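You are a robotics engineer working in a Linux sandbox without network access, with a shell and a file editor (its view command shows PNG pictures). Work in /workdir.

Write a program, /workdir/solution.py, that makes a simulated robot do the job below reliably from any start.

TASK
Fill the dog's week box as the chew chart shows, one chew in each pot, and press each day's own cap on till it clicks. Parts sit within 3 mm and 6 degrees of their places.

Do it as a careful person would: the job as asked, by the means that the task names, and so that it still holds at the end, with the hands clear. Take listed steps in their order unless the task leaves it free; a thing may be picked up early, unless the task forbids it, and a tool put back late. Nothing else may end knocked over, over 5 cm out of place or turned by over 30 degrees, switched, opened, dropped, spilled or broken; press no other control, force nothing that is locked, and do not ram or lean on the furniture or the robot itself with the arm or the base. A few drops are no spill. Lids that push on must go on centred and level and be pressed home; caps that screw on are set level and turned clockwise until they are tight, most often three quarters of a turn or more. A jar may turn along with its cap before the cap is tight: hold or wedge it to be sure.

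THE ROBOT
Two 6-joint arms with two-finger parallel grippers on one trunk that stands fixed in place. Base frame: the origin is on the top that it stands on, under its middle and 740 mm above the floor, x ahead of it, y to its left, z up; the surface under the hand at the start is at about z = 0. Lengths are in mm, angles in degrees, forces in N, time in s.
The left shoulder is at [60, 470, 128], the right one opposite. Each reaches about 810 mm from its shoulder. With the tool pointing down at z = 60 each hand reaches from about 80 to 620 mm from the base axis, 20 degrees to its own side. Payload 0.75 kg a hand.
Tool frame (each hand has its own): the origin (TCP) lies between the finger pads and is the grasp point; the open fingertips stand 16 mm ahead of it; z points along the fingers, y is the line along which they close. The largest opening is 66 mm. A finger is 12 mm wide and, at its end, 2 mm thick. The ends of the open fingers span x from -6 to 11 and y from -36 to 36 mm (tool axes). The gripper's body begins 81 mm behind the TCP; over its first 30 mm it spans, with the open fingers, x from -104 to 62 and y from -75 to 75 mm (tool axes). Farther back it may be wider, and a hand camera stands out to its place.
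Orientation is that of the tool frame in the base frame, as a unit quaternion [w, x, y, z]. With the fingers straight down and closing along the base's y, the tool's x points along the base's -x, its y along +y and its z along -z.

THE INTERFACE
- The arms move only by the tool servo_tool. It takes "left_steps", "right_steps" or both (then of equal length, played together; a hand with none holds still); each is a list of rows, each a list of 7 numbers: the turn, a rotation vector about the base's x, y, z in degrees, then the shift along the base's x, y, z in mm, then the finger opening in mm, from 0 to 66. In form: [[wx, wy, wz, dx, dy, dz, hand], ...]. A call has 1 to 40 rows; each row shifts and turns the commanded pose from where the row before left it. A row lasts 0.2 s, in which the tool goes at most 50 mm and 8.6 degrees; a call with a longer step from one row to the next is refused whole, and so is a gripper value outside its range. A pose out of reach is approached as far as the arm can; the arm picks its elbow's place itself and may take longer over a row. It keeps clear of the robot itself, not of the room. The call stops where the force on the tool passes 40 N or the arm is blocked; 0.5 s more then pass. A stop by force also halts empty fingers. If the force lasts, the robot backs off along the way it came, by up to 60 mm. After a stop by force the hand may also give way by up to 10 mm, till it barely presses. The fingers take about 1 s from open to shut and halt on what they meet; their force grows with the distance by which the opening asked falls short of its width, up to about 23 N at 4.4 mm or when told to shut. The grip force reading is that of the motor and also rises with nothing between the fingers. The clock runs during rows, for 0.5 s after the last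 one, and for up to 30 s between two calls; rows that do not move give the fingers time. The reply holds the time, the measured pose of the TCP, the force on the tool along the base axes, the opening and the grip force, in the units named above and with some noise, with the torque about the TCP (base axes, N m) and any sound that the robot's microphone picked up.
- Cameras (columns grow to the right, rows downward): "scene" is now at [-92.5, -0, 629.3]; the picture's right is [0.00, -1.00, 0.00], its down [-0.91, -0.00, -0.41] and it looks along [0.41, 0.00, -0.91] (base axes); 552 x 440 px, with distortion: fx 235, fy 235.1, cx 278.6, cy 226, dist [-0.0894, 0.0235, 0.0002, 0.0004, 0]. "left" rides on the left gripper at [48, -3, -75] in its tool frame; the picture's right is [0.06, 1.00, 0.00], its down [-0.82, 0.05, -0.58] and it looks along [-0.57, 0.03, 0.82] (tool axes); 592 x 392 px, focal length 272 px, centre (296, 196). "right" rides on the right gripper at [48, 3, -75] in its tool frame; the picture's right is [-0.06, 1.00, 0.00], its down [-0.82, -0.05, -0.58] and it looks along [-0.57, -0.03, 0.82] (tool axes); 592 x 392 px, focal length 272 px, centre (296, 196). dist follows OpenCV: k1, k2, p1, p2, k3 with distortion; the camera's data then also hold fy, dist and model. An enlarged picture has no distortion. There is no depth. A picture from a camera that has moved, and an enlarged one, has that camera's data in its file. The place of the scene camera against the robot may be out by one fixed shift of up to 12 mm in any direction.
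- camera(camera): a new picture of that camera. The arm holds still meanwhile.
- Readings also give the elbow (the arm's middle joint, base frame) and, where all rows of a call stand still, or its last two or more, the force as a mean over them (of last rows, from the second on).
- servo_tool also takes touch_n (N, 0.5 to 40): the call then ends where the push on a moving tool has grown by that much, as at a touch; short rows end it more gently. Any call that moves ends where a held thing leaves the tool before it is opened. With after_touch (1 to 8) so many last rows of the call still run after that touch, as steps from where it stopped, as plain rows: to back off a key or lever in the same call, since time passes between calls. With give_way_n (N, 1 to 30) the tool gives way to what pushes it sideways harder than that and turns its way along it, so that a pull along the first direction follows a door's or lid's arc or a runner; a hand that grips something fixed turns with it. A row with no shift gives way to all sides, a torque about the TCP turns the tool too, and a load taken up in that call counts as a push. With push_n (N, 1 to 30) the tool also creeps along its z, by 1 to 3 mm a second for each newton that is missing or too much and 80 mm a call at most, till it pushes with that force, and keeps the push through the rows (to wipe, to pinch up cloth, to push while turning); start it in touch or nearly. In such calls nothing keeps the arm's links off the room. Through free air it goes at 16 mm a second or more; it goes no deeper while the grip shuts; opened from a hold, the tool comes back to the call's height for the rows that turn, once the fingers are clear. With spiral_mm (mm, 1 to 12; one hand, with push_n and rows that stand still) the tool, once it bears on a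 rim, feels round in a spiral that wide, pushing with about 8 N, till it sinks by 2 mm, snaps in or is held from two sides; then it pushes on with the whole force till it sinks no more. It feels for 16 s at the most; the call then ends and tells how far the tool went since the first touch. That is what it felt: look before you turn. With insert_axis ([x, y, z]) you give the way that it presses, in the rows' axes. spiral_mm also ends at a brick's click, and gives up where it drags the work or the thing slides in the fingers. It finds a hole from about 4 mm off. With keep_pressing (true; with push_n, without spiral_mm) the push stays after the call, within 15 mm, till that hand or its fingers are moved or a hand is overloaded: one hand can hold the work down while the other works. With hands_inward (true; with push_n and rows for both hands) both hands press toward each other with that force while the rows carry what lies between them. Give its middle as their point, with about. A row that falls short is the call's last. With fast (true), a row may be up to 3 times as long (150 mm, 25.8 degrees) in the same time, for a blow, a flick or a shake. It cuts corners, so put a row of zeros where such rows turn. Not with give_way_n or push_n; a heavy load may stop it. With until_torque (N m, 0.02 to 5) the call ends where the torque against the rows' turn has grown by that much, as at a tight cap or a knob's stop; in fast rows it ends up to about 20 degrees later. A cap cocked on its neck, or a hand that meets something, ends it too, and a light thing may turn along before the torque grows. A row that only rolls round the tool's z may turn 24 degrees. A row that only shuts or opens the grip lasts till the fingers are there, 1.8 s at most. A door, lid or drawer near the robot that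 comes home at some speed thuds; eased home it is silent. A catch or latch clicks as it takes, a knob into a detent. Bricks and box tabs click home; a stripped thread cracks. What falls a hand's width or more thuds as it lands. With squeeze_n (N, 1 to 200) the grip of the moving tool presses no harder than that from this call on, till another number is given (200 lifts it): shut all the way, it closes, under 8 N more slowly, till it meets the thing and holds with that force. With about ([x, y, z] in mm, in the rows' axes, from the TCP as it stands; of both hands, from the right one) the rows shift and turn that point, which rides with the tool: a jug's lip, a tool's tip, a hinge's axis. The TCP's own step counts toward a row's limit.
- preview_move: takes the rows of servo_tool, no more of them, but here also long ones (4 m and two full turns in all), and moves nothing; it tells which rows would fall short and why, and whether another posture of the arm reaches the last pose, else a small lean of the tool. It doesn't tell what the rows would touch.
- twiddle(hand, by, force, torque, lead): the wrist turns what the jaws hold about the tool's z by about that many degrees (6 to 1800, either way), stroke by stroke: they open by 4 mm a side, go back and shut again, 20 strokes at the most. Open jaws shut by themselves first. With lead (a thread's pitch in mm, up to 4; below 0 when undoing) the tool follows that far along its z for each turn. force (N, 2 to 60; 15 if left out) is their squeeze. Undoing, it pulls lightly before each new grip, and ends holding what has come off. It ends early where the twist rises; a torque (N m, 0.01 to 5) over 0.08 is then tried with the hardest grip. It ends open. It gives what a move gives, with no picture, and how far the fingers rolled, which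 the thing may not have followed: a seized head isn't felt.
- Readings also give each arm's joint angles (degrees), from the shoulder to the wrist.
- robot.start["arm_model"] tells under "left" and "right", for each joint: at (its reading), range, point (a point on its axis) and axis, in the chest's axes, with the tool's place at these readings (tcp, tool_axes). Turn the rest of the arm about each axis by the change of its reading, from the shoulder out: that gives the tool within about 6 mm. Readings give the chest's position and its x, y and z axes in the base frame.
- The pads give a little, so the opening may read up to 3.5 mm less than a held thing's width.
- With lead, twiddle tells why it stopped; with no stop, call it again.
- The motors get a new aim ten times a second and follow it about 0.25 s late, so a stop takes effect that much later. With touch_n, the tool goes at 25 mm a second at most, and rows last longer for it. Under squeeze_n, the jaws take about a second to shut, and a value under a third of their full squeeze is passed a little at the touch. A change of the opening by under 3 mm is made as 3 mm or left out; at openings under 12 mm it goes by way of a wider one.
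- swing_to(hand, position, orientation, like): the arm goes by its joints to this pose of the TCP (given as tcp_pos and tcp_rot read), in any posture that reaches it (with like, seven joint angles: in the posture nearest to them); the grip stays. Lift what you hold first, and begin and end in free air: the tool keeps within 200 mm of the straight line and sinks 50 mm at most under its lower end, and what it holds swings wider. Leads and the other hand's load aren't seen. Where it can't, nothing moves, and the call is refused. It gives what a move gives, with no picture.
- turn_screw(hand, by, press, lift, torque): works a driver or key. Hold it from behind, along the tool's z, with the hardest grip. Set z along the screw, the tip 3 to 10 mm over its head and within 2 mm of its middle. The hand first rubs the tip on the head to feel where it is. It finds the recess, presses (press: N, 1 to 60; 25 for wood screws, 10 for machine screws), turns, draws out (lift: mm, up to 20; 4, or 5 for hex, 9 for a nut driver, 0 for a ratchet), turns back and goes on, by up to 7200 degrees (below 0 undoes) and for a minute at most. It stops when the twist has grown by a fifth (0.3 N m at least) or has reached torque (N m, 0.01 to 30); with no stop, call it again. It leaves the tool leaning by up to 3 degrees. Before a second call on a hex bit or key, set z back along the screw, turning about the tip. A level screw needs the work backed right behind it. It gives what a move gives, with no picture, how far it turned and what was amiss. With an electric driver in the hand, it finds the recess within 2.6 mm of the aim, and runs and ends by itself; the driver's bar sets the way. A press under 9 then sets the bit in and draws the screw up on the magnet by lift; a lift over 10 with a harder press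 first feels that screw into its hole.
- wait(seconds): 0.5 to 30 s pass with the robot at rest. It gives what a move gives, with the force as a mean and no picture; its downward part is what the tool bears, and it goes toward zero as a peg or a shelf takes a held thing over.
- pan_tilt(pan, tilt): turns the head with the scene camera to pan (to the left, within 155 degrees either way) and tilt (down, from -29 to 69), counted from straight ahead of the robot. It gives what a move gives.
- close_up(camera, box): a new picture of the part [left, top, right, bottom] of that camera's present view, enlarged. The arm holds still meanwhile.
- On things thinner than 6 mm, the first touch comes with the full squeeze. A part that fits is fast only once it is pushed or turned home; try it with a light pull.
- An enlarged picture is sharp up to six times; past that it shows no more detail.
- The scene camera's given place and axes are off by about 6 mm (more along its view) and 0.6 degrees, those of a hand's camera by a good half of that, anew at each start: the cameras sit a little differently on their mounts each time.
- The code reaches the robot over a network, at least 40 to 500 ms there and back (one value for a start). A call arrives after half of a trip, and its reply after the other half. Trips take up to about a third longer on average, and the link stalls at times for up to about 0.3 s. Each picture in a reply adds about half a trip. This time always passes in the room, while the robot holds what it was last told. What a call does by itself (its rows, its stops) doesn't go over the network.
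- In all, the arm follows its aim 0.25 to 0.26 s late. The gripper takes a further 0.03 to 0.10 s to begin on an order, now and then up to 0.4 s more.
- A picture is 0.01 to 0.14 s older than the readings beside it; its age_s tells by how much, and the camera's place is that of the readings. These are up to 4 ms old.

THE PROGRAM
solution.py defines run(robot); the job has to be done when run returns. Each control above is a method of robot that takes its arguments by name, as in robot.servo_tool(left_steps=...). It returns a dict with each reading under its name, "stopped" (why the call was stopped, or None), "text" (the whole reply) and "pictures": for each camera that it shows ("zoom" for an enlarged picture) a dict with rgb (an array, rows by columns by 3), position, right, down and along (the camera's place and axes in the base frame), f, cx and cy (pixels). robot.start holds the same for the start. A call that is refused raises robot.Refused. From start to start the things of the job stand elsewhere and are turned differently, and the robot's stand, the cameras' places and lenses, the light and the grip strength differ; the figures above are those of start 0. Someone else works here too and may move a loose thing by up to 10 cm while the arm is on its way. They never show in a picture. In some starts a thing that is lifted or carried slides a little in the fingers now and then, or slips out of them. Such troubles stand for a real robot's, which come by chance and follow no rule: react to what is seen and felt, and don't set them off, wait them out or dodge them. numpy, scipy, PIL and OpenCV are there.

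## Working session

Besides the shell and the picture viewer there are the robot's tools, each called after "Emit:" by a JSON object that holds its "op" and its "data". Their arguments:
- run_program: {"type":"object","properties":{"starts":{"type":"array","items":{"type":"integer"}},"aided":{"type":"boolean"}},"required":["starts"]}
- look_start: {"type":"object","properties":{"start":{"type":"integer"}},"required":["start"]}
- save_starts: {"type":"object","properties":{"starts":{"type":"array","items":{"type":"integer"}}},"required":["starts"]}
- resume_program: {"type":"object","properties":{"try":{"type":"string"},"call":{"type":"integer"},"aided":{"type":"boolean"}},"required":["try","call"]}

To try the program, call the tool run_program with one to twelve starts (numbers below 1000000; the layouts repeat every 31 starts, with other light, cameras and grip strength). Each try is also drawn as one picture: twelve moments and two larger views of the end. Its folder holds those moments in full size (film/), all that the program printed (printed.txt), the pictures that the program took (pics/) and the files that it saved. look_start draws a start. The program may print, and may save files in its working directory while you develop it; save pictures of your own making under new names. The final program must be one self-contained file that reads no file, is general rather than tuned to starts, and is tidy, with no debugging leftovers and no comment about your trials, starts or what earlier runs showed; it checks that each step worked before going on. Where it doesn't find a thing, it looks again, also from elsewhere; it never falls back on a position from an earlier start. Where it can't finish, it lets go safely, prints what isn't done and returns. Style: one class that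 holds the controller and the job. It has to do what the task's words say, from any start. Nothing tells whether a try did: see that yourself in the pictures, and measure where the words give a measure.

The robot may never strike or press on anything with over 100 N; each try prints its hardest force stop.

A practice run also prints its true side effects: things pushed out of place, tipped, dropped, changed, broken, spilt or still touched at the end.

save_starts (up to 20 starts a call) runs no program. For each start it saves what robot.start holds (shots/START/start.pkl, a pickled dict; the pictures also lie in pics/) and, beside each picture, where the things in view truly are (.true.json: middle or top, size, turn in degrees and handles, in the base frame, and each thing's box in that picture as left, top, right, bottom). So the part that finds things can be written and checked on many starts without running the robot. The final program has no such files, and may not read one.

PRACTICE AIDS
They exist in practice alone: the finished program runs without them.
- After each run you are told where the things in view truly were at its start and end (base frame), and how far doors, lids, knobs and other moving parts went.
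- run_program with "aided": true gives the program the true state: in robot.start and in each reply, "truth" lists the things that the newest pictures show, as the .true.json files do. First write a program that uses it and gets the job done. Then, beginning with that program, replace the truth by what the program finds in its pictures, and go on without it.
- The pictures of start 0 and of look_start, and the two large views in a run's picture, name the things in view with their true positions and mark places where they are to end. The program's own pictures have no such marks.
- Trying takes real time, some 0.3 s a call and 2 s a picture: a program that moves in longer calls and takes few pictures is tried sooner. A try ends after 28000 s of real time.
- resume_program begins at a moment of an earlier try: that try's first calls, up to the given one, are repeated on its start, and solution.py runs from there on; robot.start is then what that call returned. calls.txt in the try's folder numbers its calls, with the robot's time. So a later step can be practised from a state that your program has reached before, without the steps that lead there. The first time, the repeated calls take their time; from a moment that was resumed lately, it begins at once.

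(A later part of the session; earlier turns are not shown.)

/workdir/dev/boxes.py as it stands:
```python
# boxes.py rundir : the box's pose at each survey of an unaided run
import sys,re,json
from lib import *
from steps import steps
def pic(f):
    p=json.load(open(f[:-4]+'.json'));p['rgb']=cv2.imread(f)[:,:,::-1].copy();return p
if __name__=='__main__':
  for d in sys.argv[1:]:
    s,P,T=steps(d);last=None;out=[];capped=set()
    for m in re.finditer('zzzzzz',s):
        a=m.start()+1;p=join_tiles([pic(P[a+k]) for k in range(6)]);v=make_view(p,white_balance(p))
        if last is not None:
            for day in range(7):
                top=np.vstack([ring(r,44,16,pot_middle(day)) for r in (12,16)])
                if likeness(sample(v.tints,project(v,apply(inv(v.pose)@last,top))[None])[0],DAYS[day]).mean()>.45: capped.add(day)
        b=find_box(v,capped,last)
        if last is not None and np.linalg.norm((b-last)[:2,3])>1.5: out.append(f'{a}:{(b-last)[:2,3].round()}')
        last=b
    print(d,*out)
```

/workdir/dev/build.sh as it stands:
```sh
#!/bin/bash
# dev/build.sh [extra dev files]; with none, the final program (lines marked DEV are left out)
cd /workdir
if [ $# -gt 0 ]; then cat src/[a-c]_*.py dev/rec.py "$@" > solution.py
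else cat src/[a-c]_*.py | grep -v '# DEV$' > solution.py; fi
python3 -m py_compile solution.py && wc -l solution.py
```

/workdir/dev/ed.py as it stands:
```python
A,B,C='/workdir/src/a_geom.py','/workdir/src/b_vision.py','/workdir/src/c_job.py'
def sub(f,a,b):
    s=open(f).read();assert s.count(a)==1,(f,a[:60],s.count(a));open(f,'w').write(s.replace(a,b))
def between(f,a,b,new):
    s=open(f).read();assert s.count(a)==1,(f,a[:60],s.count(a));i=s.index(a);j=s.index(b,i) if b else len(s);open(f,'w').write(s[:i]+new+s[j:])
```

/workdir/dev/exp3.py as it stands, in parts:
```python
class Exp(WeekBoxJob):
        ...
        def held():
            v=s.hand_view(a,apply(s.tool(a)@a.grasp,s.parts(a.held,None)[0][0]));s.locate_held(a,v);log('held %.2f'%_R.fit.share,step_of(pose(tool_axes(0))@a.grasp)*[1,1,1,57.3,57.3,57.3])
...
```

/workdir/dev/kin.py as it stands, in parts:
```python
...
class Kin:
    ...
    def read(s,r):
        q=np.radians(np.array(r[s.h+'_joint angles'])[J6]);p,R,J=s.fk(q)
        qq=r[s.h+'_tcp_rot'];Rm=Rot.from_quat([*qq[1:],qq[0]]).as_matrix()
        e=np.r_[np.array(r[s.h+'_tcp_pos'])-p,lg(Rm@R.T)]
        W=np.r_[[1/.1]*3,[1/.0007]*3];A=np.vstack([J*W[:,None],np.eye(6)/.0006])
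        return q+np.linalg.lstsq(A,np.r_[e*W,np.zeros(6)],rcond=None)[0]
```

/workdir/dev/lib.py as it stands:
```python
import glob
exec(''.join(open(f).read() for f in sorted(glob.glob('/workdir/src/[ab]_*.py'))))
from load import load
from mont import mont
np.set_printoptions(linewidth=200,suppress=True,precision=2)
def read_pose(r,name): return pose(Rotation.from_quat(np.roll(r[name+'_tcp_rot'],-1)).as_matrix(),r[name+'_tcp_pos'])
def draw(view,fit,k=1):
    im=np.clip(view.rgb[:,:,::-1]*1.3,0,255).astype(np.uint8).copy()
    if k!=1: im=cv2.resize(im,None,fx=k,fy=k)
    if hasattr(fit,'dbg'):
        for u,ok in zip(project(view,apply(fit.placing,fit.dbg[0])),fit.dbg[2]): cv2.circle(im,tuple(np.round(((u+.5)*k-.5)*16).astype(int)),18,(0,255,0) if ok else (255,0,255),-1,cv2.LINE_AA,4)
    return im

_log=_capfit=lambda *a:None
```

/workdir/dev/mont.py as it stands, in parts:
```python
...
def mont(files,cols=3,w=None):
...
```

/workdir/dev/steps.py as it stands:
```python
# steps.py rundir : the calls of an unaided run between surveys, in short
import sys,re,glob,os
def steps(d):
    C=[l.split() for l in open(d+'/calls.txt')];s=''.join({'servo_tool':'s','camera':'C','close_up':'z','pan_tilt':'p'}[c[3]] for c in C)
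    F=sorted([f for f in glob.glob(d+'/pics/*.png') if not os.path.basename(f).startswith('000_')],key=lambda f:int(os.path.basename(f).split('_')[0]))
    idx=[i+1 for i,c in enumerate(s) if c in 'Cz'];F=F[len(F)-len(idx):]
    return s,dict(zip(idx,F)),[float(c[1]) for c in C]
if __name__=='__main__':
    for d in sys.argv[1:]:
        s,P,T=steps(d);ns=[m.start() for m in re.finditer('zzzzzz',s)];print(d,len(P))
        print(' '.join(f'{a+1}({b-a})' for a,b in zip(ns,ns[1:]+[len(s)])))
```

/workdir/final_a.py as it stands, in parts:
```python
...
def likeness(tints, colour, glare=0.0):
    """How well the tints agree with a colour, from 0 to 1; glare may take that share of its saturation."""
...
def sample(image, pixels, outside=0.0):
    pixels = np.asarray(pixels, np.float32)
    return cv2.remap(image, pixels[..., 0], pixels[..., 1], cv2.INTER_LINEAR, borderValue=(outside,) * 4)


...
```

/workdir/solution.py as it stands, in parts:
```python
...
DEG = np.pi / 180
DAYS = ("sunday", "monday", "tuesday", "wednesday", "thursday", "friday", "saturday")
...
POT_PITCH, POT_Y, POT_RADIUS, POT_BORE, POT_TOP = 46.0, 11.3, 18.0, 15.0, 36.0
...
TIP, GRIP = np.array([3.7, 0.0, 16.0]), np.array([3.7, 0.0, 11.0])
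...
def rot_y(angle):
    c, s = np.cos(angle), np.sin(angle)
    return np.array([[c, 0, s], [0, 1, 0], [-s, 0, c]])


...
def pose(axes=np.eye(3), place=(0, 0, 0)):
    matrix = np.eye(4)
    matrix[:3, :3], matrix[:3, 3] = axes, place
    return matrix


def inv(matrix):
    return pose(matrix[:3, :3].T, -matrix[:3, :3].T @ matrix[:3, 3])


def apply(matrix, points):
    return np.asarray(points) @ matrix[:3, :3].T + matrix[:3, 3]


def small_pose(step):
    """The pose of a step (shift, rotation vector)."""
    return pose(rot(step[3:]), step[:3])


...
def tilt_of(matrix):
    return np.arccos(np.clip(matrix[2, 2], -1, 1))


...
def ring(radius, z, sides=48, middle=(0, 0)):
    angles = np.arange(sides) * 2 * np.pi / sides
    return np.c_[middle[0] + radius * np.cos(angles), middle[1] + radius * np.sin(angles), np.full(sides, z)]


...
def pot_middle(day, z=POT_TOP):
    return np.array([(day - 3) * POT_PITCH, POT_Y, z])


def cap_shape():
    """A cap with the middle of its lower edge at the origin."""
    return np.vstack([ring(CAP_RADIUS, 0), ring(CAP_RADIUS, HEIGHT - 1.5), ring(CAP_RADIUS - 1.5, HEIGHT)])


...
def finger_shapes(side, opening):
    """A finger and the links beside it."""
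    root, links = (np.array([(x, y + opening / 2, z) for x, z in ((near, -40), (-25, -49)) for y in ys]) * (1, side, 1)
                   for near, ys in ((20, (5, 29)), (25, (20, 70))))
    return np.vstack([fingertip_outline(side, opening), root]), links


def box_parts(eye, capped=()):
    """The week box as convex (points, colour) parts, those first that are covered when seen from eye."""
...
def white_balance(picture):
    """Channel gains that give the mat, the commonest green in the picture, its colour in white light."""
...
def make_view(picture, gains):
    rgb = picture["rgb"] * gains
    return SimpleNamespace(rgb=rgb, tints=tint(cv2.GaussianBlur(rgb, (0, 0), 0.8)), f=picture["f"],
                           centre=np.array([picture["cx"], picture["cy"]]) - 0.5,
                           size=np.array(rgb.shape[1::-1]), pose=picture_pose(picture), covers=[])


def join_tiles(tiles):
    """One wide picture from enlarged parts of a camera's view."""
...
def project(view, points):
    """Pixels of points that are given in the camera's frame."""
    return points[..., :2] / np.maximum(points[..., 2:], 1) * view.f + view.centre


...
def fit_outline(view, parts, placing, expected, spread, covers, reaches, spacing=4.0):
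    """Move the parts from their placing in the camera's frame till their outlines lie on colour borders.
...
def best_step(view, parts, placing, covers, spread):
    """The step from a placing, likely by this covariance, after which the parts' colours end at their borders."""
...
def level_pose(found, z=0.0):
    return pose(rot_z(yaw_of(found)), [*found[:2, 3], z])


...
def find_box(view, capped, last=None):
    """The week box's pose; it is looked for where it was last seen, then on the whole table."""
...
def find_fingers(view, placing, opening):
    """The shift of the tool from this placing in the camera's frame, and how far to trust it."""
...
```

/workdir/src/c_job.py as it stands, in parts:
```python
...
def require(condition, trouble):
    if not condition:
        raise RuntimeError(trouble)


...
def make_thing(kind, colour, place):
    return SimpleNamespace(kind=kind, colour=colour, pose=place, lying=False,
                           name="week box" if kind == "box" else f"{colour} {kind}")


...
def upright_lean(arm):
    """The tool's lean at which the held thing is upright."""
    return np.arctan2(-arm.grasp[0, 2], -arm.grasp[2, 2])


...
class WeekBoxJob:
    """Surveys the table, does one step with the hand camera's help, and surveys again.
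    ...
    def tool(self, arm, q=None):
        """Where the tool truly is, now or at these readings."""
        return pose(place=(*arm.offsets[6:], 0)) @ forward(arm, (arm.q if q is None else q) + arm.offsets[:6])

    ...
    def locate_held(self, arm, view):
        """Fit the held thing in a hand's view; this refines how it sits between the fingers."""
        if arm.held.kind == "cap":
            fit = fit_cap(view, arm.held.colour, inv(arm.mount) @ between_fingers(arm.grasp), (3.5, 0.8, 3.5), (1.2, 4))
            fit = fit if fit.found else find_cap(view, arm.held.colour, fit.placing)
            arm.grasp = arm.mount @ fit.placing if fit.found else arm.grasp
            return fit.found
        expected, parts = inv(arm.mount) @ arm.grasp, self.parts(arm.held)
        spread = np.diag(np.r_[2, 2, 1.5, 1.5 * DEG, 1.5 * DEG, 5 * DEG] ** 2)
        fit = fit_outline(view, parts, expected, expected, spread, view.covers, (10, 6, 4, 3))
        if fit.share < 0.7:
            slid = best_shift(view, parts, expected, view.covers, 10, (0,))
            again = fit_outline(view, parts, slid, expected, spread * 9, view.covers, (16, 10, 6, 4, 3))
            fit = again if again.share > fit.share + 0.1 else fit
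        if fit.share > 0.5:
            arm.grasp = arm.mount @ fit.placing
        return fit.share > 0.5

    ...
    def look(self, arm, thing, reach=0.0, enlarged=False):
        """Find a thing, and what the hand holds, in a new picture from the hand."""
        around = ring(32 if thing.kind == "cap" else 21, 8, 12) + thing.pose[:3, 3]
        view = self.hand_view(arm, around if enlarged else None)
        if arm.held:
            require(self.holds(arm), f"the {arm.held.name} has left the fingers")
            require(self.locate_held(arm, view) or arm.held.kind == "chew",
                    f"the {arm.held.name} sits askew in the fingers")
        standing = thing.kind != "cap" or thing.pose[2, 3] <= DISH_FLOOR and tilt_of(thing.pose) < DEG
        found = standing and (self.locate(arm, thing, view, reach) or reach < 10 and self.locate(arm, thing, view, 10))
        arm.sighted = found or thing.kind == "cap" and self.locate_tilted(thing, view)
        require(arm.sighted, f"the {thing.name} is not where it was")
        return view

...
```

View /workdir/dev/m.png

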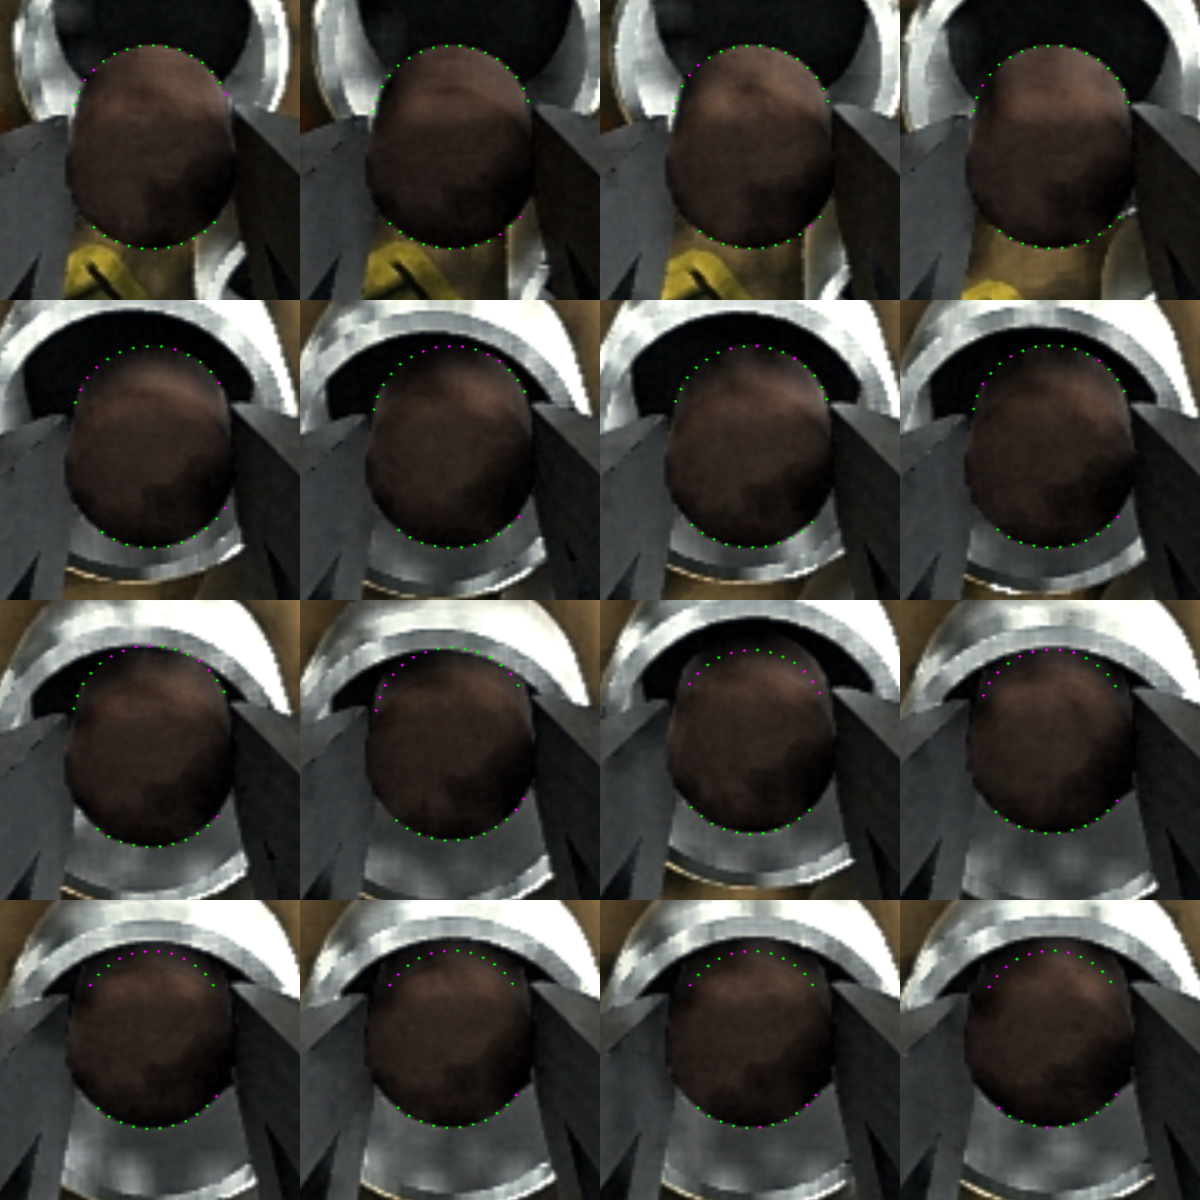

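```bash
cd /workdir && python3 - <<'E'
import sys;sys.path.insert(0,'dev')
from ed import *
sub(C,"""            require(self.locate_held(arm, view) or arm.held.kind == "chew",
                    f"the {arm.held.name} sits askew in the fingers")
""","""            if arm.held.kind == "cap":
                require(self.locate_held(arm, view), f"the {arm.held.name} sits askew in the fingers")
            elif (self.tool(arm) @ arm.grasp)[2, 3] > POT_TOP + 1:  # Any lower, the pot hides the chew's foot.
                self.locate_held(arm, view)
""")
E
cat > dev/t_cap2.py <<'E'
import sys,re,json
from boxes import *
exec(open('src/c_job.py').read());_log=lambda *a:None
d,name,a,b,day=sys.argv[1],sys.argv[2],int(sys.argv[3]),int(sys.argv[4]),int(sys.argv[5]);capped=eval(sys.argv[6]);s,P,T=steps(d)
g=white_balance(pic(f'{d}/pics/000_{name}.png'));sd=-1 if name=='right' else 1
given=pose(np.c_[[.06*sd,1,0],[-.82,.05*sd,-.58],[-.57,.03*sd,.82]],(48,-3*sd,-75));u,_,w=np.linalg.svd(given[:3,:3]);given[:3,:3]=u@w
v=make_view(pic(f'{d}/pics/000_{name}.png'),g);sh,t=find_fingers(v,inv(given),66);mount=given@pose(place=-sh);print(sh,t)
lean=float(sys.argv[7])*DEG;ax=rot_y(np.pi+lean)
arm=SimpleNamespace(mount=mount,held=make_thing('cap',DAYS[day],np.eye(4)),grasp=pose(ax,GRIP-ax@(0,0,9.5)))
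k0=[m.start()+1 for m in re.finditer('zzzzzz',s) if m.start()<a][-1];p=join_tiles([pic(P[k0+k]) for k in range(6)]);box=level_pose(find_box(make_view(p,white_balance(p)),capped))
job=WeekBoxJob.__new__(WeekBoxJob);ims=[];last=None
for k in range(a,b+1):
    if k not in P: continue
    v=make_view(pic(P[k]),g);v.covers=[apply(inv(mount),x) for side in (-1,1) for x in finger_shapes(side,41)]
    ok=job.locate_held(arm,v);cap=inv(mount)@arm.grasp;cov=v.covers+[apply(cap,cap_shape())]
    pl=inv(v.pose)@(box if last is None else last);parts=box_parts(inv(pl)[:3,3],capped);S=np.diag(np.r_[10,10,8,3*DEG,3*DEG,4*DEG]**2)
    if last is None: pl=pl@small_pose(best_step(v,parts,pl,cov,S))
    f=fit_outline(v,parts,pl,pl,S,cov,(10,6,4,3,3));last=v.pose@f.placing;import lib;f.dbg=list(lib._DBG)
    rel=inv(f.placing)@cap
    print(k,ok,arm.grasp[:3,3].round(1),'lean %.1f'%(upright_lean(arm)/DEG),'share %.2f'%f.share,'cap-pot',(rel[:3,3]-pot_middle(day)).round(1),'tilt %.1f'%(tilt_of(rel)/DEG))
    im=draw(v,f,3)
    for u in project(v,apply(cap,np.vstack([ring(20,16,48),ring(21.5,0,48)]))): cv2.circle(im,tuple(np.round(((u+.5)*3-.5)*16).astype(int)),20,(0,255,255),-1,cv2.LINE_AA,4)
    ims.append(im[:900,500:1300])
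cv2.imwrite('dev/m.png',mont([ims[0],ims[7]],2))
E
python3 dev/t_cap2.py runs/023_start208 right 458 497 3 "{4,5,6}" 20
```

```text
[ 1.92 -0.95 -0.69] 0.3074345187016897
458 True [ 7.8 -0.  20.8] lean 19.6 share 0.87 cap-pot [-1.2 -0.7 35.9] tilt 1.5
460 True [ 7.8 -0.1 20.6] lean 19.4 share 0.81 cap-pot [-0.6  1.  15.1] tilt 1.1
463 True [ 7.9 -0.  20.4] lean 19.5 share 0.81 cap-pot [0.8 1.2 3.2] tilt 1.0
465 True [ 7.8 -0.  20.5] lean 19.5 share 0.79 cap-pot [-0.6  1.5  4. ] tilt 1.2
467 True [ 7.7 -0.  20.7] lean 19.3 share 0.81 cap-pot [-0.9  1.8  4.7] tilt 1.3
469 True [ 7.8 -0.1 20.6] lean 19.5 share 0.78 cap-pot [-1.5  2.   5.2] tilt 1.2
471 True [ 7.8 -0.1 20.5] lean 19.5 share 0.82 cap-pot [-0.8  1.3  6.4] tilt 1.1
475 True [ 8.7  0.1 20. ] lean 26.7 share 0.80 cap-pot [-1.   0.7 -3.1] tilt 7.5
479 True [ 8.7  0.1 19.9] lean 26.8 share 0.85 cap-pot [-3.6  1.4  1.8] tilt 6.3
481 True [ 8.7  0.1 20.1] lean 28.3 share 0.81 cap-pot [-0.1  0.6 -2.2] tilt 8.7
485 True [ 8.7  0.1 20. ] lean 28.4 share 0.82 cap-pot [-0.5  0.8 -2.7] tilt 9.1
488 True [ 9.6  0.  21. ] lean 27.0 share 0.85 cap-pot [-2.1  1.3  1.7] tilt 6.4
490 True [ 9.5  0.1 21.1] lean 26.9 share 0.80 cap-pot [-0.8  0.5  1.8] tilt 7.2
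494 True [ 9.5 -0.  21.1] lean 26.9 share 0.79 cap-pot [ 0.   0.4 -3.5] tilt 8.2
497 True [ 9.6 -0.  21. ] lean 26.9 share 0.84 cap-pot [-1.9  1.8 19.3] tilt 5.5
```

View /workdir/dev/m.png

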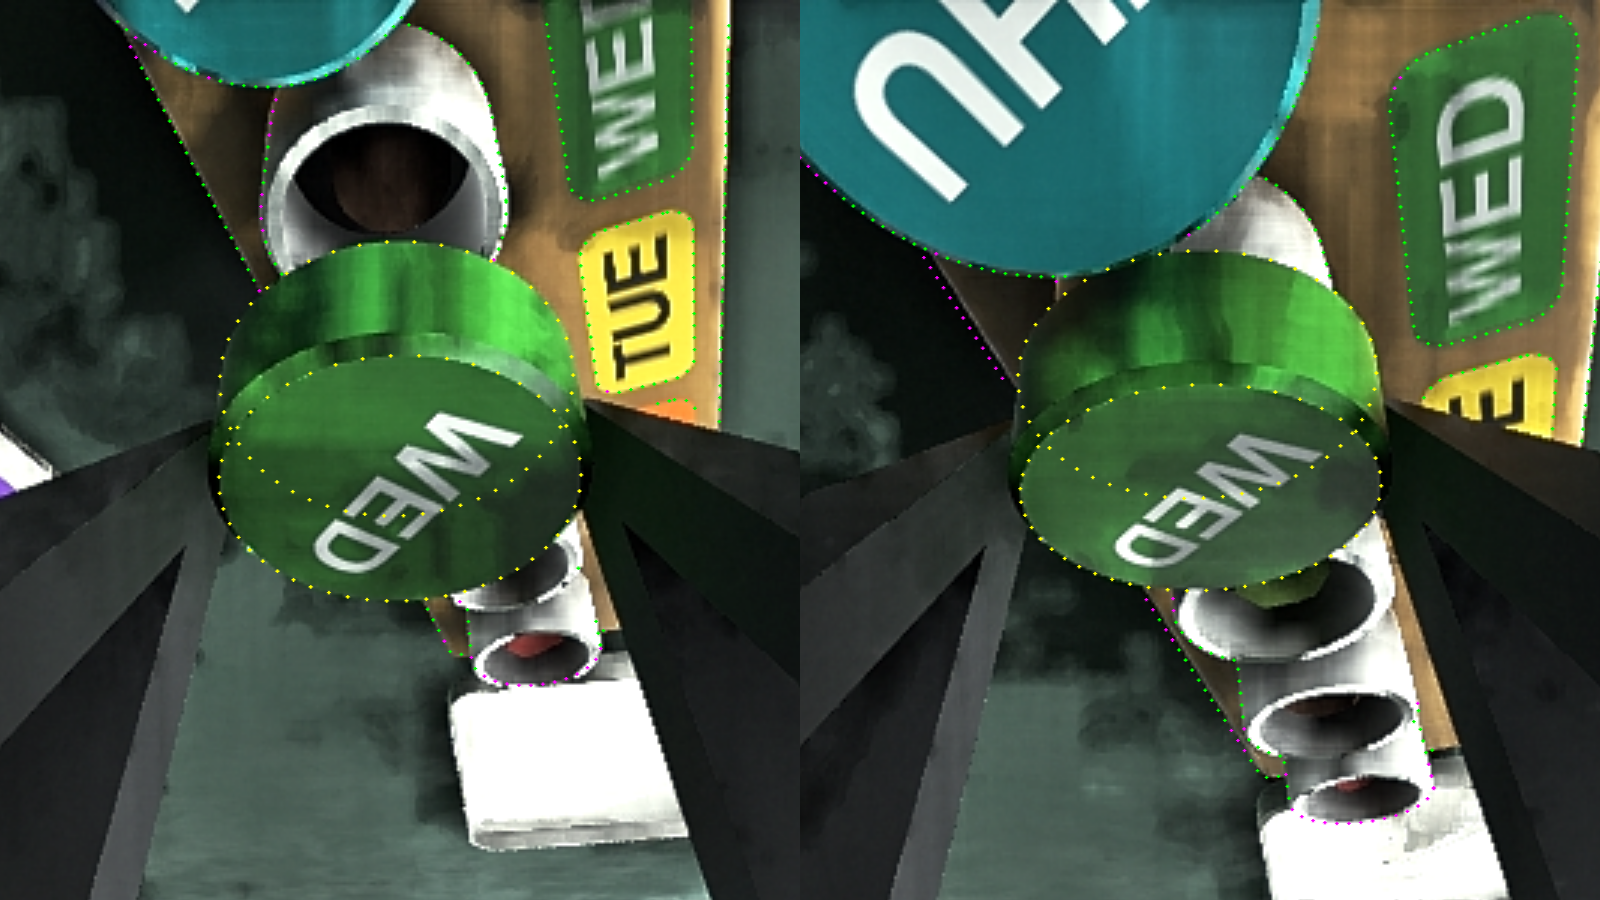

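```bash
cd /workdir && dev/build.sh && cp solution.py final_b.py && awk 'length>120' solution.py | wc -l && diff final_a.py final_b.py
```

```text
1588 solution.py
0
1045,1046c1045,1048
<             require(self.locate_held(arm, view) or arm.held.kind == "chew",
<                     f"the {arm.held.name} sits askew in the fingers")
---
>             if arm.held.kind == "cap":
>                 require(self.locate_held(arm, view), f"the {arm.held.name} sits askew in the fingers")
>             elif (self.tool(arm) @ arm.grasp)[2, 3] > POT_TOP + 1:  # Any lower, the pot hides the chew's foot.
>                 self.locate_held(arm, view)
```

Emit:
{"op": "run_program", "data": {"starts": [212,213,214,215,216,217,218,219,220,221,222,223], "aided": false}}

```text
start 212: the program ran to its end; ended at 1190 s after 697 calls; force stops 0; side effects: none; picture: runs/025_start212/film.png
truly, at the start (base frame, mm): week box middle [328.0, -15.0, 18.0], turned 124.0 degrees; flea chew middle [236.0, 278.0, 12.0], turned -86.0 degrees; joint chew middle [275.0, 252.0, 12.0], turned -61.0 degrees; skin chew middle [230.0, 333.0, 12.0], turned -36.0 degrees; joint chew middle [270.0, 308.0, 12.0], turned -11.0 degrees; joint chew middle [313.0, 233.0, 12.0], turned 14.0 degrees; skin chew middle [238.0, 223.0, 12.0], turned 39.0 degrees; joint chew middle [307.0, 333.0, 12.0], turned 64.0 degrees; sunday cap middle [347.0, -274.0, 8.0], turned 91.0 degrees; monday cap middle [296.0, -438.0, 8.0], turned -86.0 degrees; tuesday cap middle [314.0, -352.0, 8.0], turned -81.0 degrees; wednesday cap middle [503.0, -250.0, 8.0], turned -58.0 degrees; thursday cap middle [115.0, -152.0, 8.0], turned 4.0 degrees; friday cap middle [382.0, -427.0, 8.0], turned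 40.0 degrees; saturday cap middle [208.0, -385.0, 8.0], turned -150.0 degrees; chew dish middle [272.0, 280.0, 6.0], turned -86.0 degrees
truly, at the end (base frame, mm): week box middle [328.0, -16.0, 18.0], turned 124.0 degrees; sunday cap middle [396.0, -136.0, 36.0], turned 155.0 degrees; monday cap middle [370.0, -98.0, 36.0], turned -7.0 degrees; tuesday cap middle [344.0, -61.0, 36.0], turned -16.0 degrees; wednesday cap middle [318.0, -23.0, 36.0], turned 82.0 degrees; thursday cap middle [292.0, 15.0, 36.0], turned 23.0 degrees; friday cap middle [266.0, 53.0, 36.0], turned 119.0 degrees; saturday cap middle [240.0, 91.0, 36.0], turned 124.0 degrees; chew dish middle [272.0, 280.0, 6.0], turned -86.0 degrees
The week box is filled and closed.

start 213: the program ran to its end; ended at 1195 s after 728 calls; force stops 0; side effects: none; picture: runs/025_start213/film.png
truly, at the start (base frame, mm): week box middle [321.0, -81.0, 18.0], turned -84.0 degrees; flea chew middle [179.0, 264.0, 12.0], turned -124.0 degrees; joint chew middle [194.0, 220.0, 12.0], turned -99.0 degrees; skin chew middle [208.0, 310.0, 12.0], turned -74.0 degrees; joint chew middle [225.0, 267.0, 12.0], turned -49.0 degrees; joint chew middle [213.0, 181.0, 12.0], turned -24.0 degrees; skin chew middle [147.0, 219.0, 12.0], turned 1.0 degrees; joint chew middle [269.0, 263.0, 12.0], turned 26.0 degrees; sunday cap middle [272.0, -333.0, 8.0], turned 173.0 degrees; monday cap middle [172.0, -119.0, 8.0], turned 141.0 degrees; tuesday cap middle [170.0, -312.0, 8.0], turned 82.0 degrees; wednesday cap middle [488.0, -344.0, 8.0], turned -58.0 degrees; thursday cap middle [443.0, -258.0, 8.0], turned -49.0 degrees; friday cap middle [82.0, -150.0, 8.0], turned -126.0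 degrees; saturday cap middle [447.0, -512.0, 8.0], turned 165.0 degrees; chew dish middle [209.0, 244.0, 6.0], turned -124.0 degrees
truly, at the end (base frame, mm): week box middle [320.0, -81.0, 18.0], turned -83.0 degrees; flea chew middle [315.0, 57.0, 22.0], turned -98.0 degrees; joint chew middle [322.0, 13.0, 22.0], turned -91.0 degrees; sunday cap middle [316.0, 58.0, 36.0], turned -147.0 degrees; monday cap middle [322.0, 12.0, 36.0], turned 148.0 degrees; tuesday cap middle [327.0, -34.0, 36.0], turned 88.0 degrees; wednesday cap middle [332.0, -80.0, 36.0], turned -6.0 degrees; thursday cap middle [337.0, -125.0, 36.0], turned -13.0 degrees; friday cap middle [343.0, -171.0, 36.0], turned -120.0 degrees; saturday cap middle [348.0, -217.0, 36.0], turned -130.0 degrees; chew dish middle [209.0, 244.0, 6.0], turned -124.0 degrees
The week box is filled and closed.

start 214: the program ran to its end; ended at 1338 s after 686 calls; force stops 0; side effects: none; picture: runs/025_start214/film.png
truly, at the start (base frame, mm): week box middle [330.0, -23.0, 18.0], turned -89.0 degrees; flea chew middle [185.0, 303.0, 12.0], turned -116.0 degrees; joint chew middle [205.0, 261.0, 12.0], turned -91.0 degrees; skin chew middle [207.0, 353.0, 12.0], turned -66.0 degrees; joint chew middle [229.0, 312.0, 12.0], turned -41.0 degrees; joint chew middle [228.0, 225.0, 12.0], turned -16.0 degrees; skin chew middle [158.0, 255.0, 12.0], turned 9.0 degrees; joint chew middle [274.0, 314.0, 12.0], turned 34.0 degrees; sunday cap middle [204.0, 53.0, 8.0], turned 102.0 degrees; monday cap middle [430.0, -451.0, 8.0], turned 161.0 degrees; tuesday cap middle [330.0, -295.0, 8.0], turned 161.0 degrees; wednesday cap middle [75.0, -298.0, 8.0], turned 110.0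 degrees; thursday cap middle [232.0, -215.0, 8.0], turned 9.0 degrees; friday cap middle [457.0, -210.0, 8.0], turned 63.0 degrees; saturday cap middle [59.0, -159.0, 8.0], turned -133.0 degrees; chew dish middle [217.0, 287.0, 6.0], turned -116.0 degrees
truly, at the end (base frame, mm): week box middle [330.0, -24.0, 18.0], turned -89.0 degrees; sunday cap middle [341.0, 115.0, 36.0], turned 101.0 degrees; monday cap middle [341.0, 69.0, 36.0], turned -78.0 degrees; tuesday cap middle [342.0, 23.0, 36.0], turned -168.0 degrees; wednesday cap middle [342.0, -23.0, 36.0], turned 81.0 degrees; thursday cap middle [343.0, -69.0, 36.0], turned 28.0 degrees; friday cap middle [343.0, -115.0, 36.0], turned 48.0 degrees; saturday cap middle [344.0, -161.0, 36.0], turned -178.0 degrees; chew dish middle [217.0, 287.0, 6.0], turned -116.0 degrees
The week box is filled and closed.

start 215: the program ran to its end; ended at 1283 s after 737 calls; force stops 0; side effects: none; picture: runs/025_start215/film.png
truly, at the start (base frame, mm): week box middle [352.0, -33.0, 18.0], turned -80.0 degrees; flea chew middle [187.0, 300.0, 12.0], turned -77.0 degrees; joint chew middle [230.0, 281.0, 12.0], turned -52.0 degrees; skin chew middle [173.0, 353.0, 12.0], turned -27.0 degrees; joint chew middle [216.0, 336.0, 12.0], turned -2.0 degrees; joint chew middle [271.0, 269.0, 12.0], turned 23.0 degrees; skin chew middle [198.0, 246.0, 12.0], turned 48.0 degrees; joint chew middle [249.0, 366.0, 12.0], turned 73.0 degrees; sunday cap middle [436.0, -297.0, 8.0], turned -125.0 degrees; monday cap middle [278.0, -388.0, 8.0], turned 102.0 degrees; tuesday cap middle [227.0, 74.0, 8.0], turned -67.0 degrees; wednesday cap middle [206.0, -191.0, 8.0], turned -122.0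 degrees; thursday cap middle [253.0, -308.0, 8.0], turned -74.0 degrees; friday cap middle [180.0, -354.0, 8.0], turned -25.0 degrees; saturday cap middle [171.0, -70.0, 8.0], turned -63.0 degrees; chew chart middle [585.0, 29.0, 133.0], turned -93.0 degrees
truly, at the end (base frame, mm): week box middle [352.0, -33.0, 18.0], turned -80.0 degrees; sunday cap middle [341.0, 106.0, 36.0], turned -26.0 degrees; monday cap middle [348.0, 60.0, 36.0], turned -127.0 degrees; tuesday cap middle [356.0, 15.0, 36.0], turned -73.0 degrees; wednesday cap middle [364.0, -31.0, 36.0], turned -113.0 degrees; thursday cap middle [371.0, -76.0, 36.0], turned -49.0 degrees; friday cap middle [379.0, -121.0, 36.0], turned 0.0 degrees; saturday cap middle [386.0, -167.0, 36.0], turned -69.0 degrees; chew dish middle [222.0, 308.0, 6.0], turned -77.0 degrees
The week box is filled and closed.

start 216: the program ran to its end; ended at 1345 s after 698 calls; force stops 0; side effects: none; picture: runs/025_start216/film.png
truly, at the start (base frame, mm): week box middle [340.0, 26.0, 18.0], turned -87.0 degrees; flea chew middle [217.0, 361.0, 12.0], turned -88.0 degrees; joint chew middle [254.0, 334.0, 12.0], turned -63.0 degrees; skin chew middle [213.0, 416.0, 12.0], turned -38.0 degrees; joint chew middle [252.0, 390.0, 12.0], turned -13.0 degrees; joint chew middle [292.0, 313.0, 12.0], turned 12.0 degrees; skin chew middle [216.0, 306.0, 12.0], turned 37.0 degrees; joint chew middle [290.0, 413.0, 12.0], turned 62.0 degrees; sunday cap middle [444.0, 57.0, 8.0], turned 124.0 degrees; monday cap middle [549.0, -288.0, 8.0], turned -63.0 degrees; tuesday cap middle [32.0, -191.0, 8.0], turned 129.0 degrees; wednesday cap middle [280.0, -468.0, 8.0], turned -94.0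 degrees; thursday cap middle [212.0, -39.0, 8.0], turned 59.0 degrees; friday cap middle [355.0, -218.0, 8.0], turned -148.0 degrees; saturday cap middle [158.0, -286.0, 8.0], turned -155.0 degrees; chew dish middle [253.0, 362.0, 6.0], turned -88.0 degrees
truly, at the end (base frame, mm): week box middle [340.0, 26.0, 18.0], turned -87.0 degrees; sunday cap middle [345.0, 164.0, 36.0], turned 128.0 degrees; monday cap middle [347.0, 118.0, 36.0], turned 14.0 degrees; tuesday cap middle [349.0, 72.0, 36.0], turned 43.0 degrees; wednesday cap middle [352.0, 26.0, 36.0], turned -76.0 degrees; thursday cap middle [354.0, -20.0, 36.0], turned 46.0 degrees; friday cap middle [356.0, -65.0, 36.0], turned -115.0 degrees; saturday cap middle [358.0, -111.0, 36.0], turned -152.0 degrees; chew dish middle [253.0, 362.0, 6.0], turned -88.0 degrees
The week box is filled and closed.

start 217: the program ran to its end; ended at 1239 s after 645 calls; force stops 0; side effects: none; picture: runs/025_start217/film.png
truly, at the start (base frame, mm): week box middle [163.0, -16.0, 18.0], turned -87.0 degrees; flea chew middle [300.0, 313.0, 12.0], turned -120.0 degrees; joint chew middle [318.0, 270.0, 12.0], turned -95.0 degrees; skin chew middle [326.0, 361.0, 12.0], turned -70.0 degrees; joint chew middle [345.0, 319.0, 12.0], turned -45.0 degrees; joint chew middle [340.0, 233.0, 12.0], turned -20.0 degrees; skin chew middle [271.0, 266.0, 12.0], turned 5.0 degrees; joint chew middle [390.0, 319.0, 12.0], turned 30.0 degrees; sunday cap middle [477.0, -459.0, 8.0], turned -14.0 degrees; monday cap middle [301.0, -234.0, 8.0], turned 150.0 degrees; tuesday cap middle [378.0, -472.0, 8.0], turned 163.0 degrees; wednesday cap middle [426.0, -227.0, 8.0], turned -75.0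 degrees; thursday cap middle [271.0, -73.0, 8.0], turned 32.0 degrees; friday cap middle [154.0, -282.0, 8.0], turned -75.0 degrees; saturday cap middle [341.0, -341.0, 8.0], turned -69.0 degrees; chew chart middle [600.0, -40.0, 133.0], turned -94.0 degrees
truly, at the end (base frame, mm): week box middle [165.0, -17.0, 18.0], turned -87.0 degrees; flea chew middle [167.0, 121.0, 22.0], turned -117.0 degrees; joint chew middle [175.0, -17.0, 22.0], turned -137.0 degrees; skin chew middle [174.0, 29.0, 22.0], turned -72.0 degrees; joint chew middle [170.0, 74.0, 22.0], turned -101.0 degrees; skin chew middle [182.0, -109.0, 22.0], turned -71.0 degrees; joint chew middle [179.0, -62.0, 22.0], turned -25.0 degrees; sunday cap middle [169.0, 121.0, 36.0], turned 97.0 degrees; monday cap middle [171.0, 75.0, 36.0], turned -177.0 degrees; tuesday cap middle [174.0, 29.0, 36.0], turned -118.0 degrees; wednesday cap middle [177.0, -17.0, 36.0], turned -86.0 degrees; thursday cap middle [179.0, -63.0, 36.0], turned 65.0 degrees; friday cap middle [182.0, -108.0, 36.0], turned -56.0 degrees; saturday cap middle [184.0, -154.0, 36.0], turned -37.0 degrees; chew dish middle [331.0, 295.0, 6.0], turned -120.0 degrees
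The week box is filled and closed.

start 218: the program ran to its end; ended at 1402 s after 670 calls; force stops 0; side effects: none; picture: runs/025_start218/film.png
truly, at the start (base frame, mm): week box middle [301.0, -7.0, 18.0], turned -93.0 degrees; flea chew middle [89.0, 237.0, 12.0], turned -107.0 degrees; joint chew middle [116.0, 200.0, 12.0], turned -82.0 degrees; skin chew middle [103.0, 291.0, 12.0], turned -57.0 degrees; joint chew middle [131.0, 254.0, 12.0], turned -32.0 degrees; joint chew middle [145.0, 168.0, 12.0], turned -7.0 degrees; skin chew middle [71.0, 185.0, 12.0], turned 18.0 degrees; joint chew middle [175.0, 264.0, 12.0], turned 43.0 degrees; sunday cap middle [98.0, -340.0, 8.0], turned -133.0 degrees; monday cap middle [95.0, -137.0, 8.0], turned 105.0 degrees; tuesday cap middle [105.0, 44.0, 8.0], turned 155.0 degrees; wednesday cap middle [340.0, -311.0, 8.0], turned -152.0 degrees; thursday cap middle [199.0, -98.0, 8.0], turned 116.0 degrees; friday cap middle [74.0, -249.0, 8.0], turned 59.0 degrees; saturday cap middle [410.0, -430.0, 8.0], turned -110.0 degrees; chew chart middle [475.0, 81.0, 133.0], turned -90.0 degrees
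truly, at the end (base frame, mm): week box middle [300.0, -7.0, 18.0], turned -93.0 degrees; sunday cap middle [318.0, 130.0, 36.0], turned -150.0 degrees; monday cap middle [316.0, 84.0, 36.0], turned 119.0 degrees; tuesday cap middle [314.0, 38.0, 36.0], turned 79.0 degrees; wednesday cap middle [312.0, -8.0, 36.0], turned -108.0 degrees; thursday cap middle [310.0, -54.0, 36.0], turned 159.0 degrees; friday cap middle [307.0, -100.0, 36.0], turned 57.0 degrees; saturday cap middle [305.0, -146.0, 36.0], turned -22.0 degrees; chew dish middle [123.0, 227.0, 6.0], turned -107.0 degrees
The week box is filled and closed.

start 219: the program ran to its end; ended at 1120 s after 685 calls; force stops 0; side effects: none; picture: runs/025_start219/film.png
truly, at the start (base frame, mm): week box middle [272.0, -44.0, 18.0], turned -69.0 degrees; flea chew middle [261.0, 308.0, 12.0], turned -122.0 degrees; joint chew middle [278.0, 265.0, 12.0], turned -97.0 degrees; skin chew middle [289.0, 356.0, 12.0], turned -72.0 degrees; joint chew middle [307.0, 313.0, 12.0], turned -47.0 degrees; joint chew middle [298.0, 227.0, 12.0], turned -22.0 degrees; skin chew middle [231.0, 262.0, 12.0], turned 3.0 degrees; joint chew middle [351.0, 311.0, 12.0], turned 28.0 degrees; sunday cap middle [188.0, -522.0, 8.0], turned -9.0 degrees; monday cap middle [350.0, -326.0, 8.0], turned 171.0 degrees; tuesday cap middle [228.0, -296.0, 8.0], turned -18.0 degrees; wednesday cap middle [466.0, -437.0, 8.0], turned -175.0 degrees; thursday cap middle [354.0, -430.0, 8.0], turned -96.0 degrees; friday cap middle [424.0, -132.0, 8.0], turned 69.0 degrees; saturday cap middle [87.0, -340.0, 8.0], turned 68.0 degrees; chew dish middle [292.0, 289.0, 6.0], turned -122.0 degrees
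truly, at the end (base frame, mm): week box middle [272.0, -44.0, 18.0], turned -69.0 degrees; sunday cap middle [234.0, 90.0, 36.0], turned -47.0 degrees; monday cap middle [250.0, 47.0, 36.0], turned -107.0 degrees; tuesday cap middle [267.0, 4.0, 36.0], turned 18.0 degrees; wednesday cap middle [283.0, -39.0, 36.0], turned -91.0 degrees; thursday cap middle [299.0, -82.0, 36.0], turned -30.0 degrees; friday cap middle [315.0, -126.0, 36.0], turned 73.0 degrees; saturday cap middle [332.0, -169.0, 36.0], turned 75.0 degrees; chew dish middle [292.0, 289.0, 6.0], turned -122.0 degrees
The week box is filled and closed.

start 220: the program ran to its end; ended at 1190 s after 668 calls; force stops 0; side effects: none; picture: runs/025_start220/film.png
truly, at the start (base frame, mm): week box middle [299.0, 76.0, 18.0], turned -89.0 degrees; flea chew middle [228.0, 442.0, 12.0], turned -79.0 degrees; joint chew middle [270.0, 422.0, 12.0], turned -54.0 degrees; skin chew middle [216.0, 496.0, 12.0], turned -29.0 degrees; joint chew middle [258.0, 476.0, 12.0], turned -4.0 degrees; joint chew middle [310.0, 407.0, 12.0], turned 21.0 degrees; skin chew middle [237.0, 388.0, 12.0], turned 46.0 degrees; joint chew middle [293.0, 505.0, 12.0], turned 71.0 degrees; sunday cap middle [316.0, -238.0, 8.0], turned -49.0 degrees; monday cap middle [263.0, -339.0, 8.0], turned 10.0 degrees; tuesday cap middle [425.0, 31.0, 8.0], turned -161.0 degrees; wednesday cap middle [585.0, -221.0, 8.0], turned 160.0 degrees; thursday cap middle [142.0, -111.0, 8.0], turned -22.0 degrees; friday cap middle [489.0, -135.0, 8.0], turned 77.0 degrees; saturday cap middle [154.0, 23.0, 8.0], turned 68.0 degrees; chew dish middle [264.0, 449.0, 6.0], turned -79.0 degrees
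truly, at the end (base frame, mm): week box middle [299.0, 76.0, 18.0], turned -90.0 degrees; sunday cap middle [310.0, 214.0, 36.0], turned -4.0 degrees; monday cap middle [310.0, 168.0, 36.0], turned 72.0 degrees; tuesday cap middle [311.0, 122.0, 36.0], turned -159.0 degrees; wednesday cap middle [311.0, 76.0, 36.0], turned -155.0 degrees; thursday cap middle [311.0, 30.0, 36.0], turned -21.0 degrees; friday cap middle [312.0, -16.0, 36.0], turned 168.0 degrees; saturday cap middle [312.0, -62.0, 36.0], turned 53.0 degrees; chew dish middle [264.0, 449.0, 6.0], turned -79.0 degrees; filter tray middle [395.0, -955.0, 12.0], turned 0.0 degrees
The week box is filled and closed.

start 221: the program ran to its end; ended at 1206 s after 708 calls; force stops 0; side effects: none; picture: runs/025_start221/film.png
truly, at the start (base frame, mm): week box middle [337.0, -49.0, 18.0], turned -89.0 degrees; flea chew middle [202.0, 271.0, 12.0], turned -58.0 degrees; joint chew middle [248.0, 266.0, 12.0], turned -33.0 degrees; skin chew middle [171.0, 317.0, 12.0], turned -8.0 degrees; joint chew middle [218.0, 314.0, 12.0], turned 17.0 degrees; joint chew middle [291.0, 267.0, 12.0], turned 42.0 degrees; skin chew middle [229.0, 223.0, 12.0], turned 67.0 degrees; joint chew middle [240.0, 353.0, 12.0], turned 92.0 degrees; sunday cap middle [439.0, -101.0, 8.0], turned -46.0 degrees; monday cap middle [212.0, -114.0, 8.0], turned 29.0 degrees; tuesday cap middle [212.0, -446.0, 8.0], turned -23.0 degrees; wednesday cap middle [586.0, -386.0, 8.0], turned -37.0 degrees; thursday cap middle [44.0, -187.0, 8.0], turned 124.0 degrees; friday cap middle [200.0, -216.0, 8.0], turned 152.0 degrees; saturday cap middle [215.0, -37.0, 8.0], turned -78.0 degrees; chew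 dish middle [233.0, 290.0, 6.0], turned -58.0 degrees
truly, at the end (base frame, mm): week box middle [338.0, -47.0, 18.0], turned -89.0 degrees; sunday cap middle [348.0, 91.0, 36.0], turned 0.0 degrees; monday cap middle [348.0, 45.0, 36.0], turned -1.0 degrees; tuesday cap middle [349.0, -1.0, 36.0], turned -99.0 degrees; wednesday cap middle [350.0, -47.0, 36.0], turned 113.0 degrees; thursday cap middle [350.0, -93.0, 36.0], turned 95.0 degrees; friday cap middle [351.0, -139.0, 36.0], turned 149.0 degrees; saturday cap middle [352.0, -185.0, 36.0], turned -92.0 degrees; chew dish middle [233.0, 290.0, 6.0], turned -58.0 degrees
Trying again: the joint chew is not where it was.
The week box is filled and closed.

start 222: the program ran to its end; ended at 1186 s after 695 calls; force stops 0; side effects: none; picture: runs/025_start222/film.png
truly, at the start (base frame, mm): week box middle [357.0, 13.0, 18.0], turned 94.0 degrees; flea chew middle [337.0, 332.0, 12.0], turned -73.0 degrees; joint chew middle [381.0, 316.0, 12.0], turned -48.0 degrees; skin chew middle [319.0, 384.0, 12.0], turned -23.0 degrees; joint chew middle [364.0, 370.0, 12.0], turned 2.0 degrees; joint chew middle [423.0, 306.0, 12.0], turned 27.0 degrees; skin chew middle [352.0, 279.0, 12.0], turned 52.0 degrees; joint chew middle [394.0, 402.0, 12.0], turned 77.0 degrees; sunday cap middle [210.0, 78.0, 8.0], turned -48.0 degrees; monday cap middle [363.0, -216.0, 8.0], turned -92.0 degrees; tuesday cap middle [36.0, -165.0, 8.0], turned 172.0 degrees; wednesday cap middle [234.0, -98.0, 8.0], turned -118.0 degrees; thursday cap middle [156.0, -111.0, 8.0], turned -35.0 degrees; friday cap middle [488.0, -258.0, 8.0], turned 174.0 degrees; saturday cap middle [310.0,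 -319.0, 8.0], turned 80.0 degrees; chew chart middle [607.0, 28.0, 133.0], turned -95.0 degrees
truly, at the end (base frame, mm): week box middle [355.0, 14.0, 18.0], turned 94.0 degrees; sunday cap middle [353.0, -124.0, 36.0], turned -58.0 degrees; monday cap middle [350.0, -78.0, 36.0], turned -87.0 degrees; tuesday cap middle [346.0, -33.0, 36.0], turned 131.0 degrees; wednesday cap middle [343.0, 13.0, 36.0], turned -97.0 degrees; thursday cap middle [340.0, 59.0, 36.0], turned -30.0 degrees; friday cap middle [336.0, 105.0, 36.0], turned 180.0 degrees; saturday cap middle [333.0, 151.0, 36.0], turned 116.0 degrees; chew dish middle [372.0, 343.0, 6.0], turned -73.0 degrees
The week box is filled and closed.

start 223: the program ran to its end; ended at 1114 s after 705 calls; force stops 0; side effects: none; picture: runs/025_start223/film.png
truly, at the start (base frame, mm): week box middle [273.0, 35.0, 18.0], turned -90.0 degrees; flea chew middle [237.0, 364.0, 12.0], turned -87.0 degrees; joint chew middle [275.0, 338.0, 12.0], turned -62.0 degrees; skin chew middle [232.0, 419.0, 12.0], turned -37.0 degrees; joint chew middle [271.0, 394.0, 12.0], turned -12.0 degrees; joint chew middle [313.0, 318.0, 12.0], turned 13.0 degrees; skin chew middle [237.0, 309.0, 12.0], turned 38.0 degrees; joint chew middle [309.0, 418.0, 12.0], turned 63.0 degrees; sunday cap middle [381.0, -234.0, 8.0], turned 7.0 degrees; monday cap middle [94.0, -20.0, 8.0], turned -112.0 degrees; tuesday cap middle [387.0, -331.0, 8.0], turned -13.0 degrees; wednesday cap middle [222.0, -205.0, 8.0], turned -154.0 degrees; thursday cap middle [161.0, 114.0, 8.0], turned 157.0 degrees; friday cap middle [376.0, 40.0, 8.0], turned 3.0 degrees; saturday cap middle [137.0, -217.0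, 8.0], turned -29.0 degrees; chew dish middle [272.0, 366.0, 6.0], turned -87.0 degrees
truly, at the end (base frame, mm): week box middle [273.0, 36.0, 18.0], turned -90.0 degrees; sunday cap middle [285.0, 174.0, 36.0], turned 54.0 degrees; monday cap middle [285.0, 128.0, 36.0], turned -171.0 degrees; tuesday cap middle [285.0, 82.0, 36.0], turned 4.0 degrees; wednesday cap middle [285.0, 36.0, 36.0], turned -138.0 degrees; thursday cap middle [285.0, -10.0, 36.0], turned 158.0 degrees; friday cap middle [284.0, -56.0, 36.0], turned 19.0 degrees; saturday cap middle [284.0, -102.0, 36.0], turned -30.0 degrees; chew dish middle [272.0, 366.0, 6.0], turned -87.0 degrees
The week box is filled and closed.
```

```bash
cd /workdir; cat > dev/verify.py <<'E'
# verify.py rundirs : the box, Sunday at the left, at the last survey without caps and at the last survey
import sys,re
from boxes import *
from multiprocessing import Pool
def strip(v,b,z):
    xs,ys=np.meshgrid(np.arange(-172,172,.5),np.arange(45,-35,-.5));px=project(v,apply(inv(v.pose)@b,np.dstack([xs,ys,0*xs+z])))
    return (255*np.clip(sample(v.rgb,px)[:,:,::-1]/200,0,1)**.65).astype(np.uint8)
def one(d):
    s,P,T=steps(d);last=None;capped=set();bare=None
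    for m in re.finditer('zzzzzz',s):
        a=m.start()+1;p=join_tiles([pic(P[a+k]) for k in range(6)]);v=make_view(p,white_balance(p))
        if last is not None:
            for day in range(7):
                top=np.vstack([ring(r,44,16,pot_middle(day)) for r in (12,16)])
                if likeness(sample(v.tints,project(v,apply(inv(v.pose)@last,top))[None])[0],DAYS[day]).mean()>.45: capped.add(day)
        last=find_box(v,capped,last)
        if not capped: bare=strip(v,last,30)
    im=np.hstack([bare,strip(v,last,40)]);cv2.putText(im,d[-3:],(2,18),0,.7,(0,255,255),2);return im
if __name__=='__main__':
    with Pool(2) as Q: cv2.imwrite('dev/m.png',np.vstack(Q.map(one,sys.argv[1:],1)))
E
python3 dev/verify.py runs/025_start*
```

```text
(no output)
```

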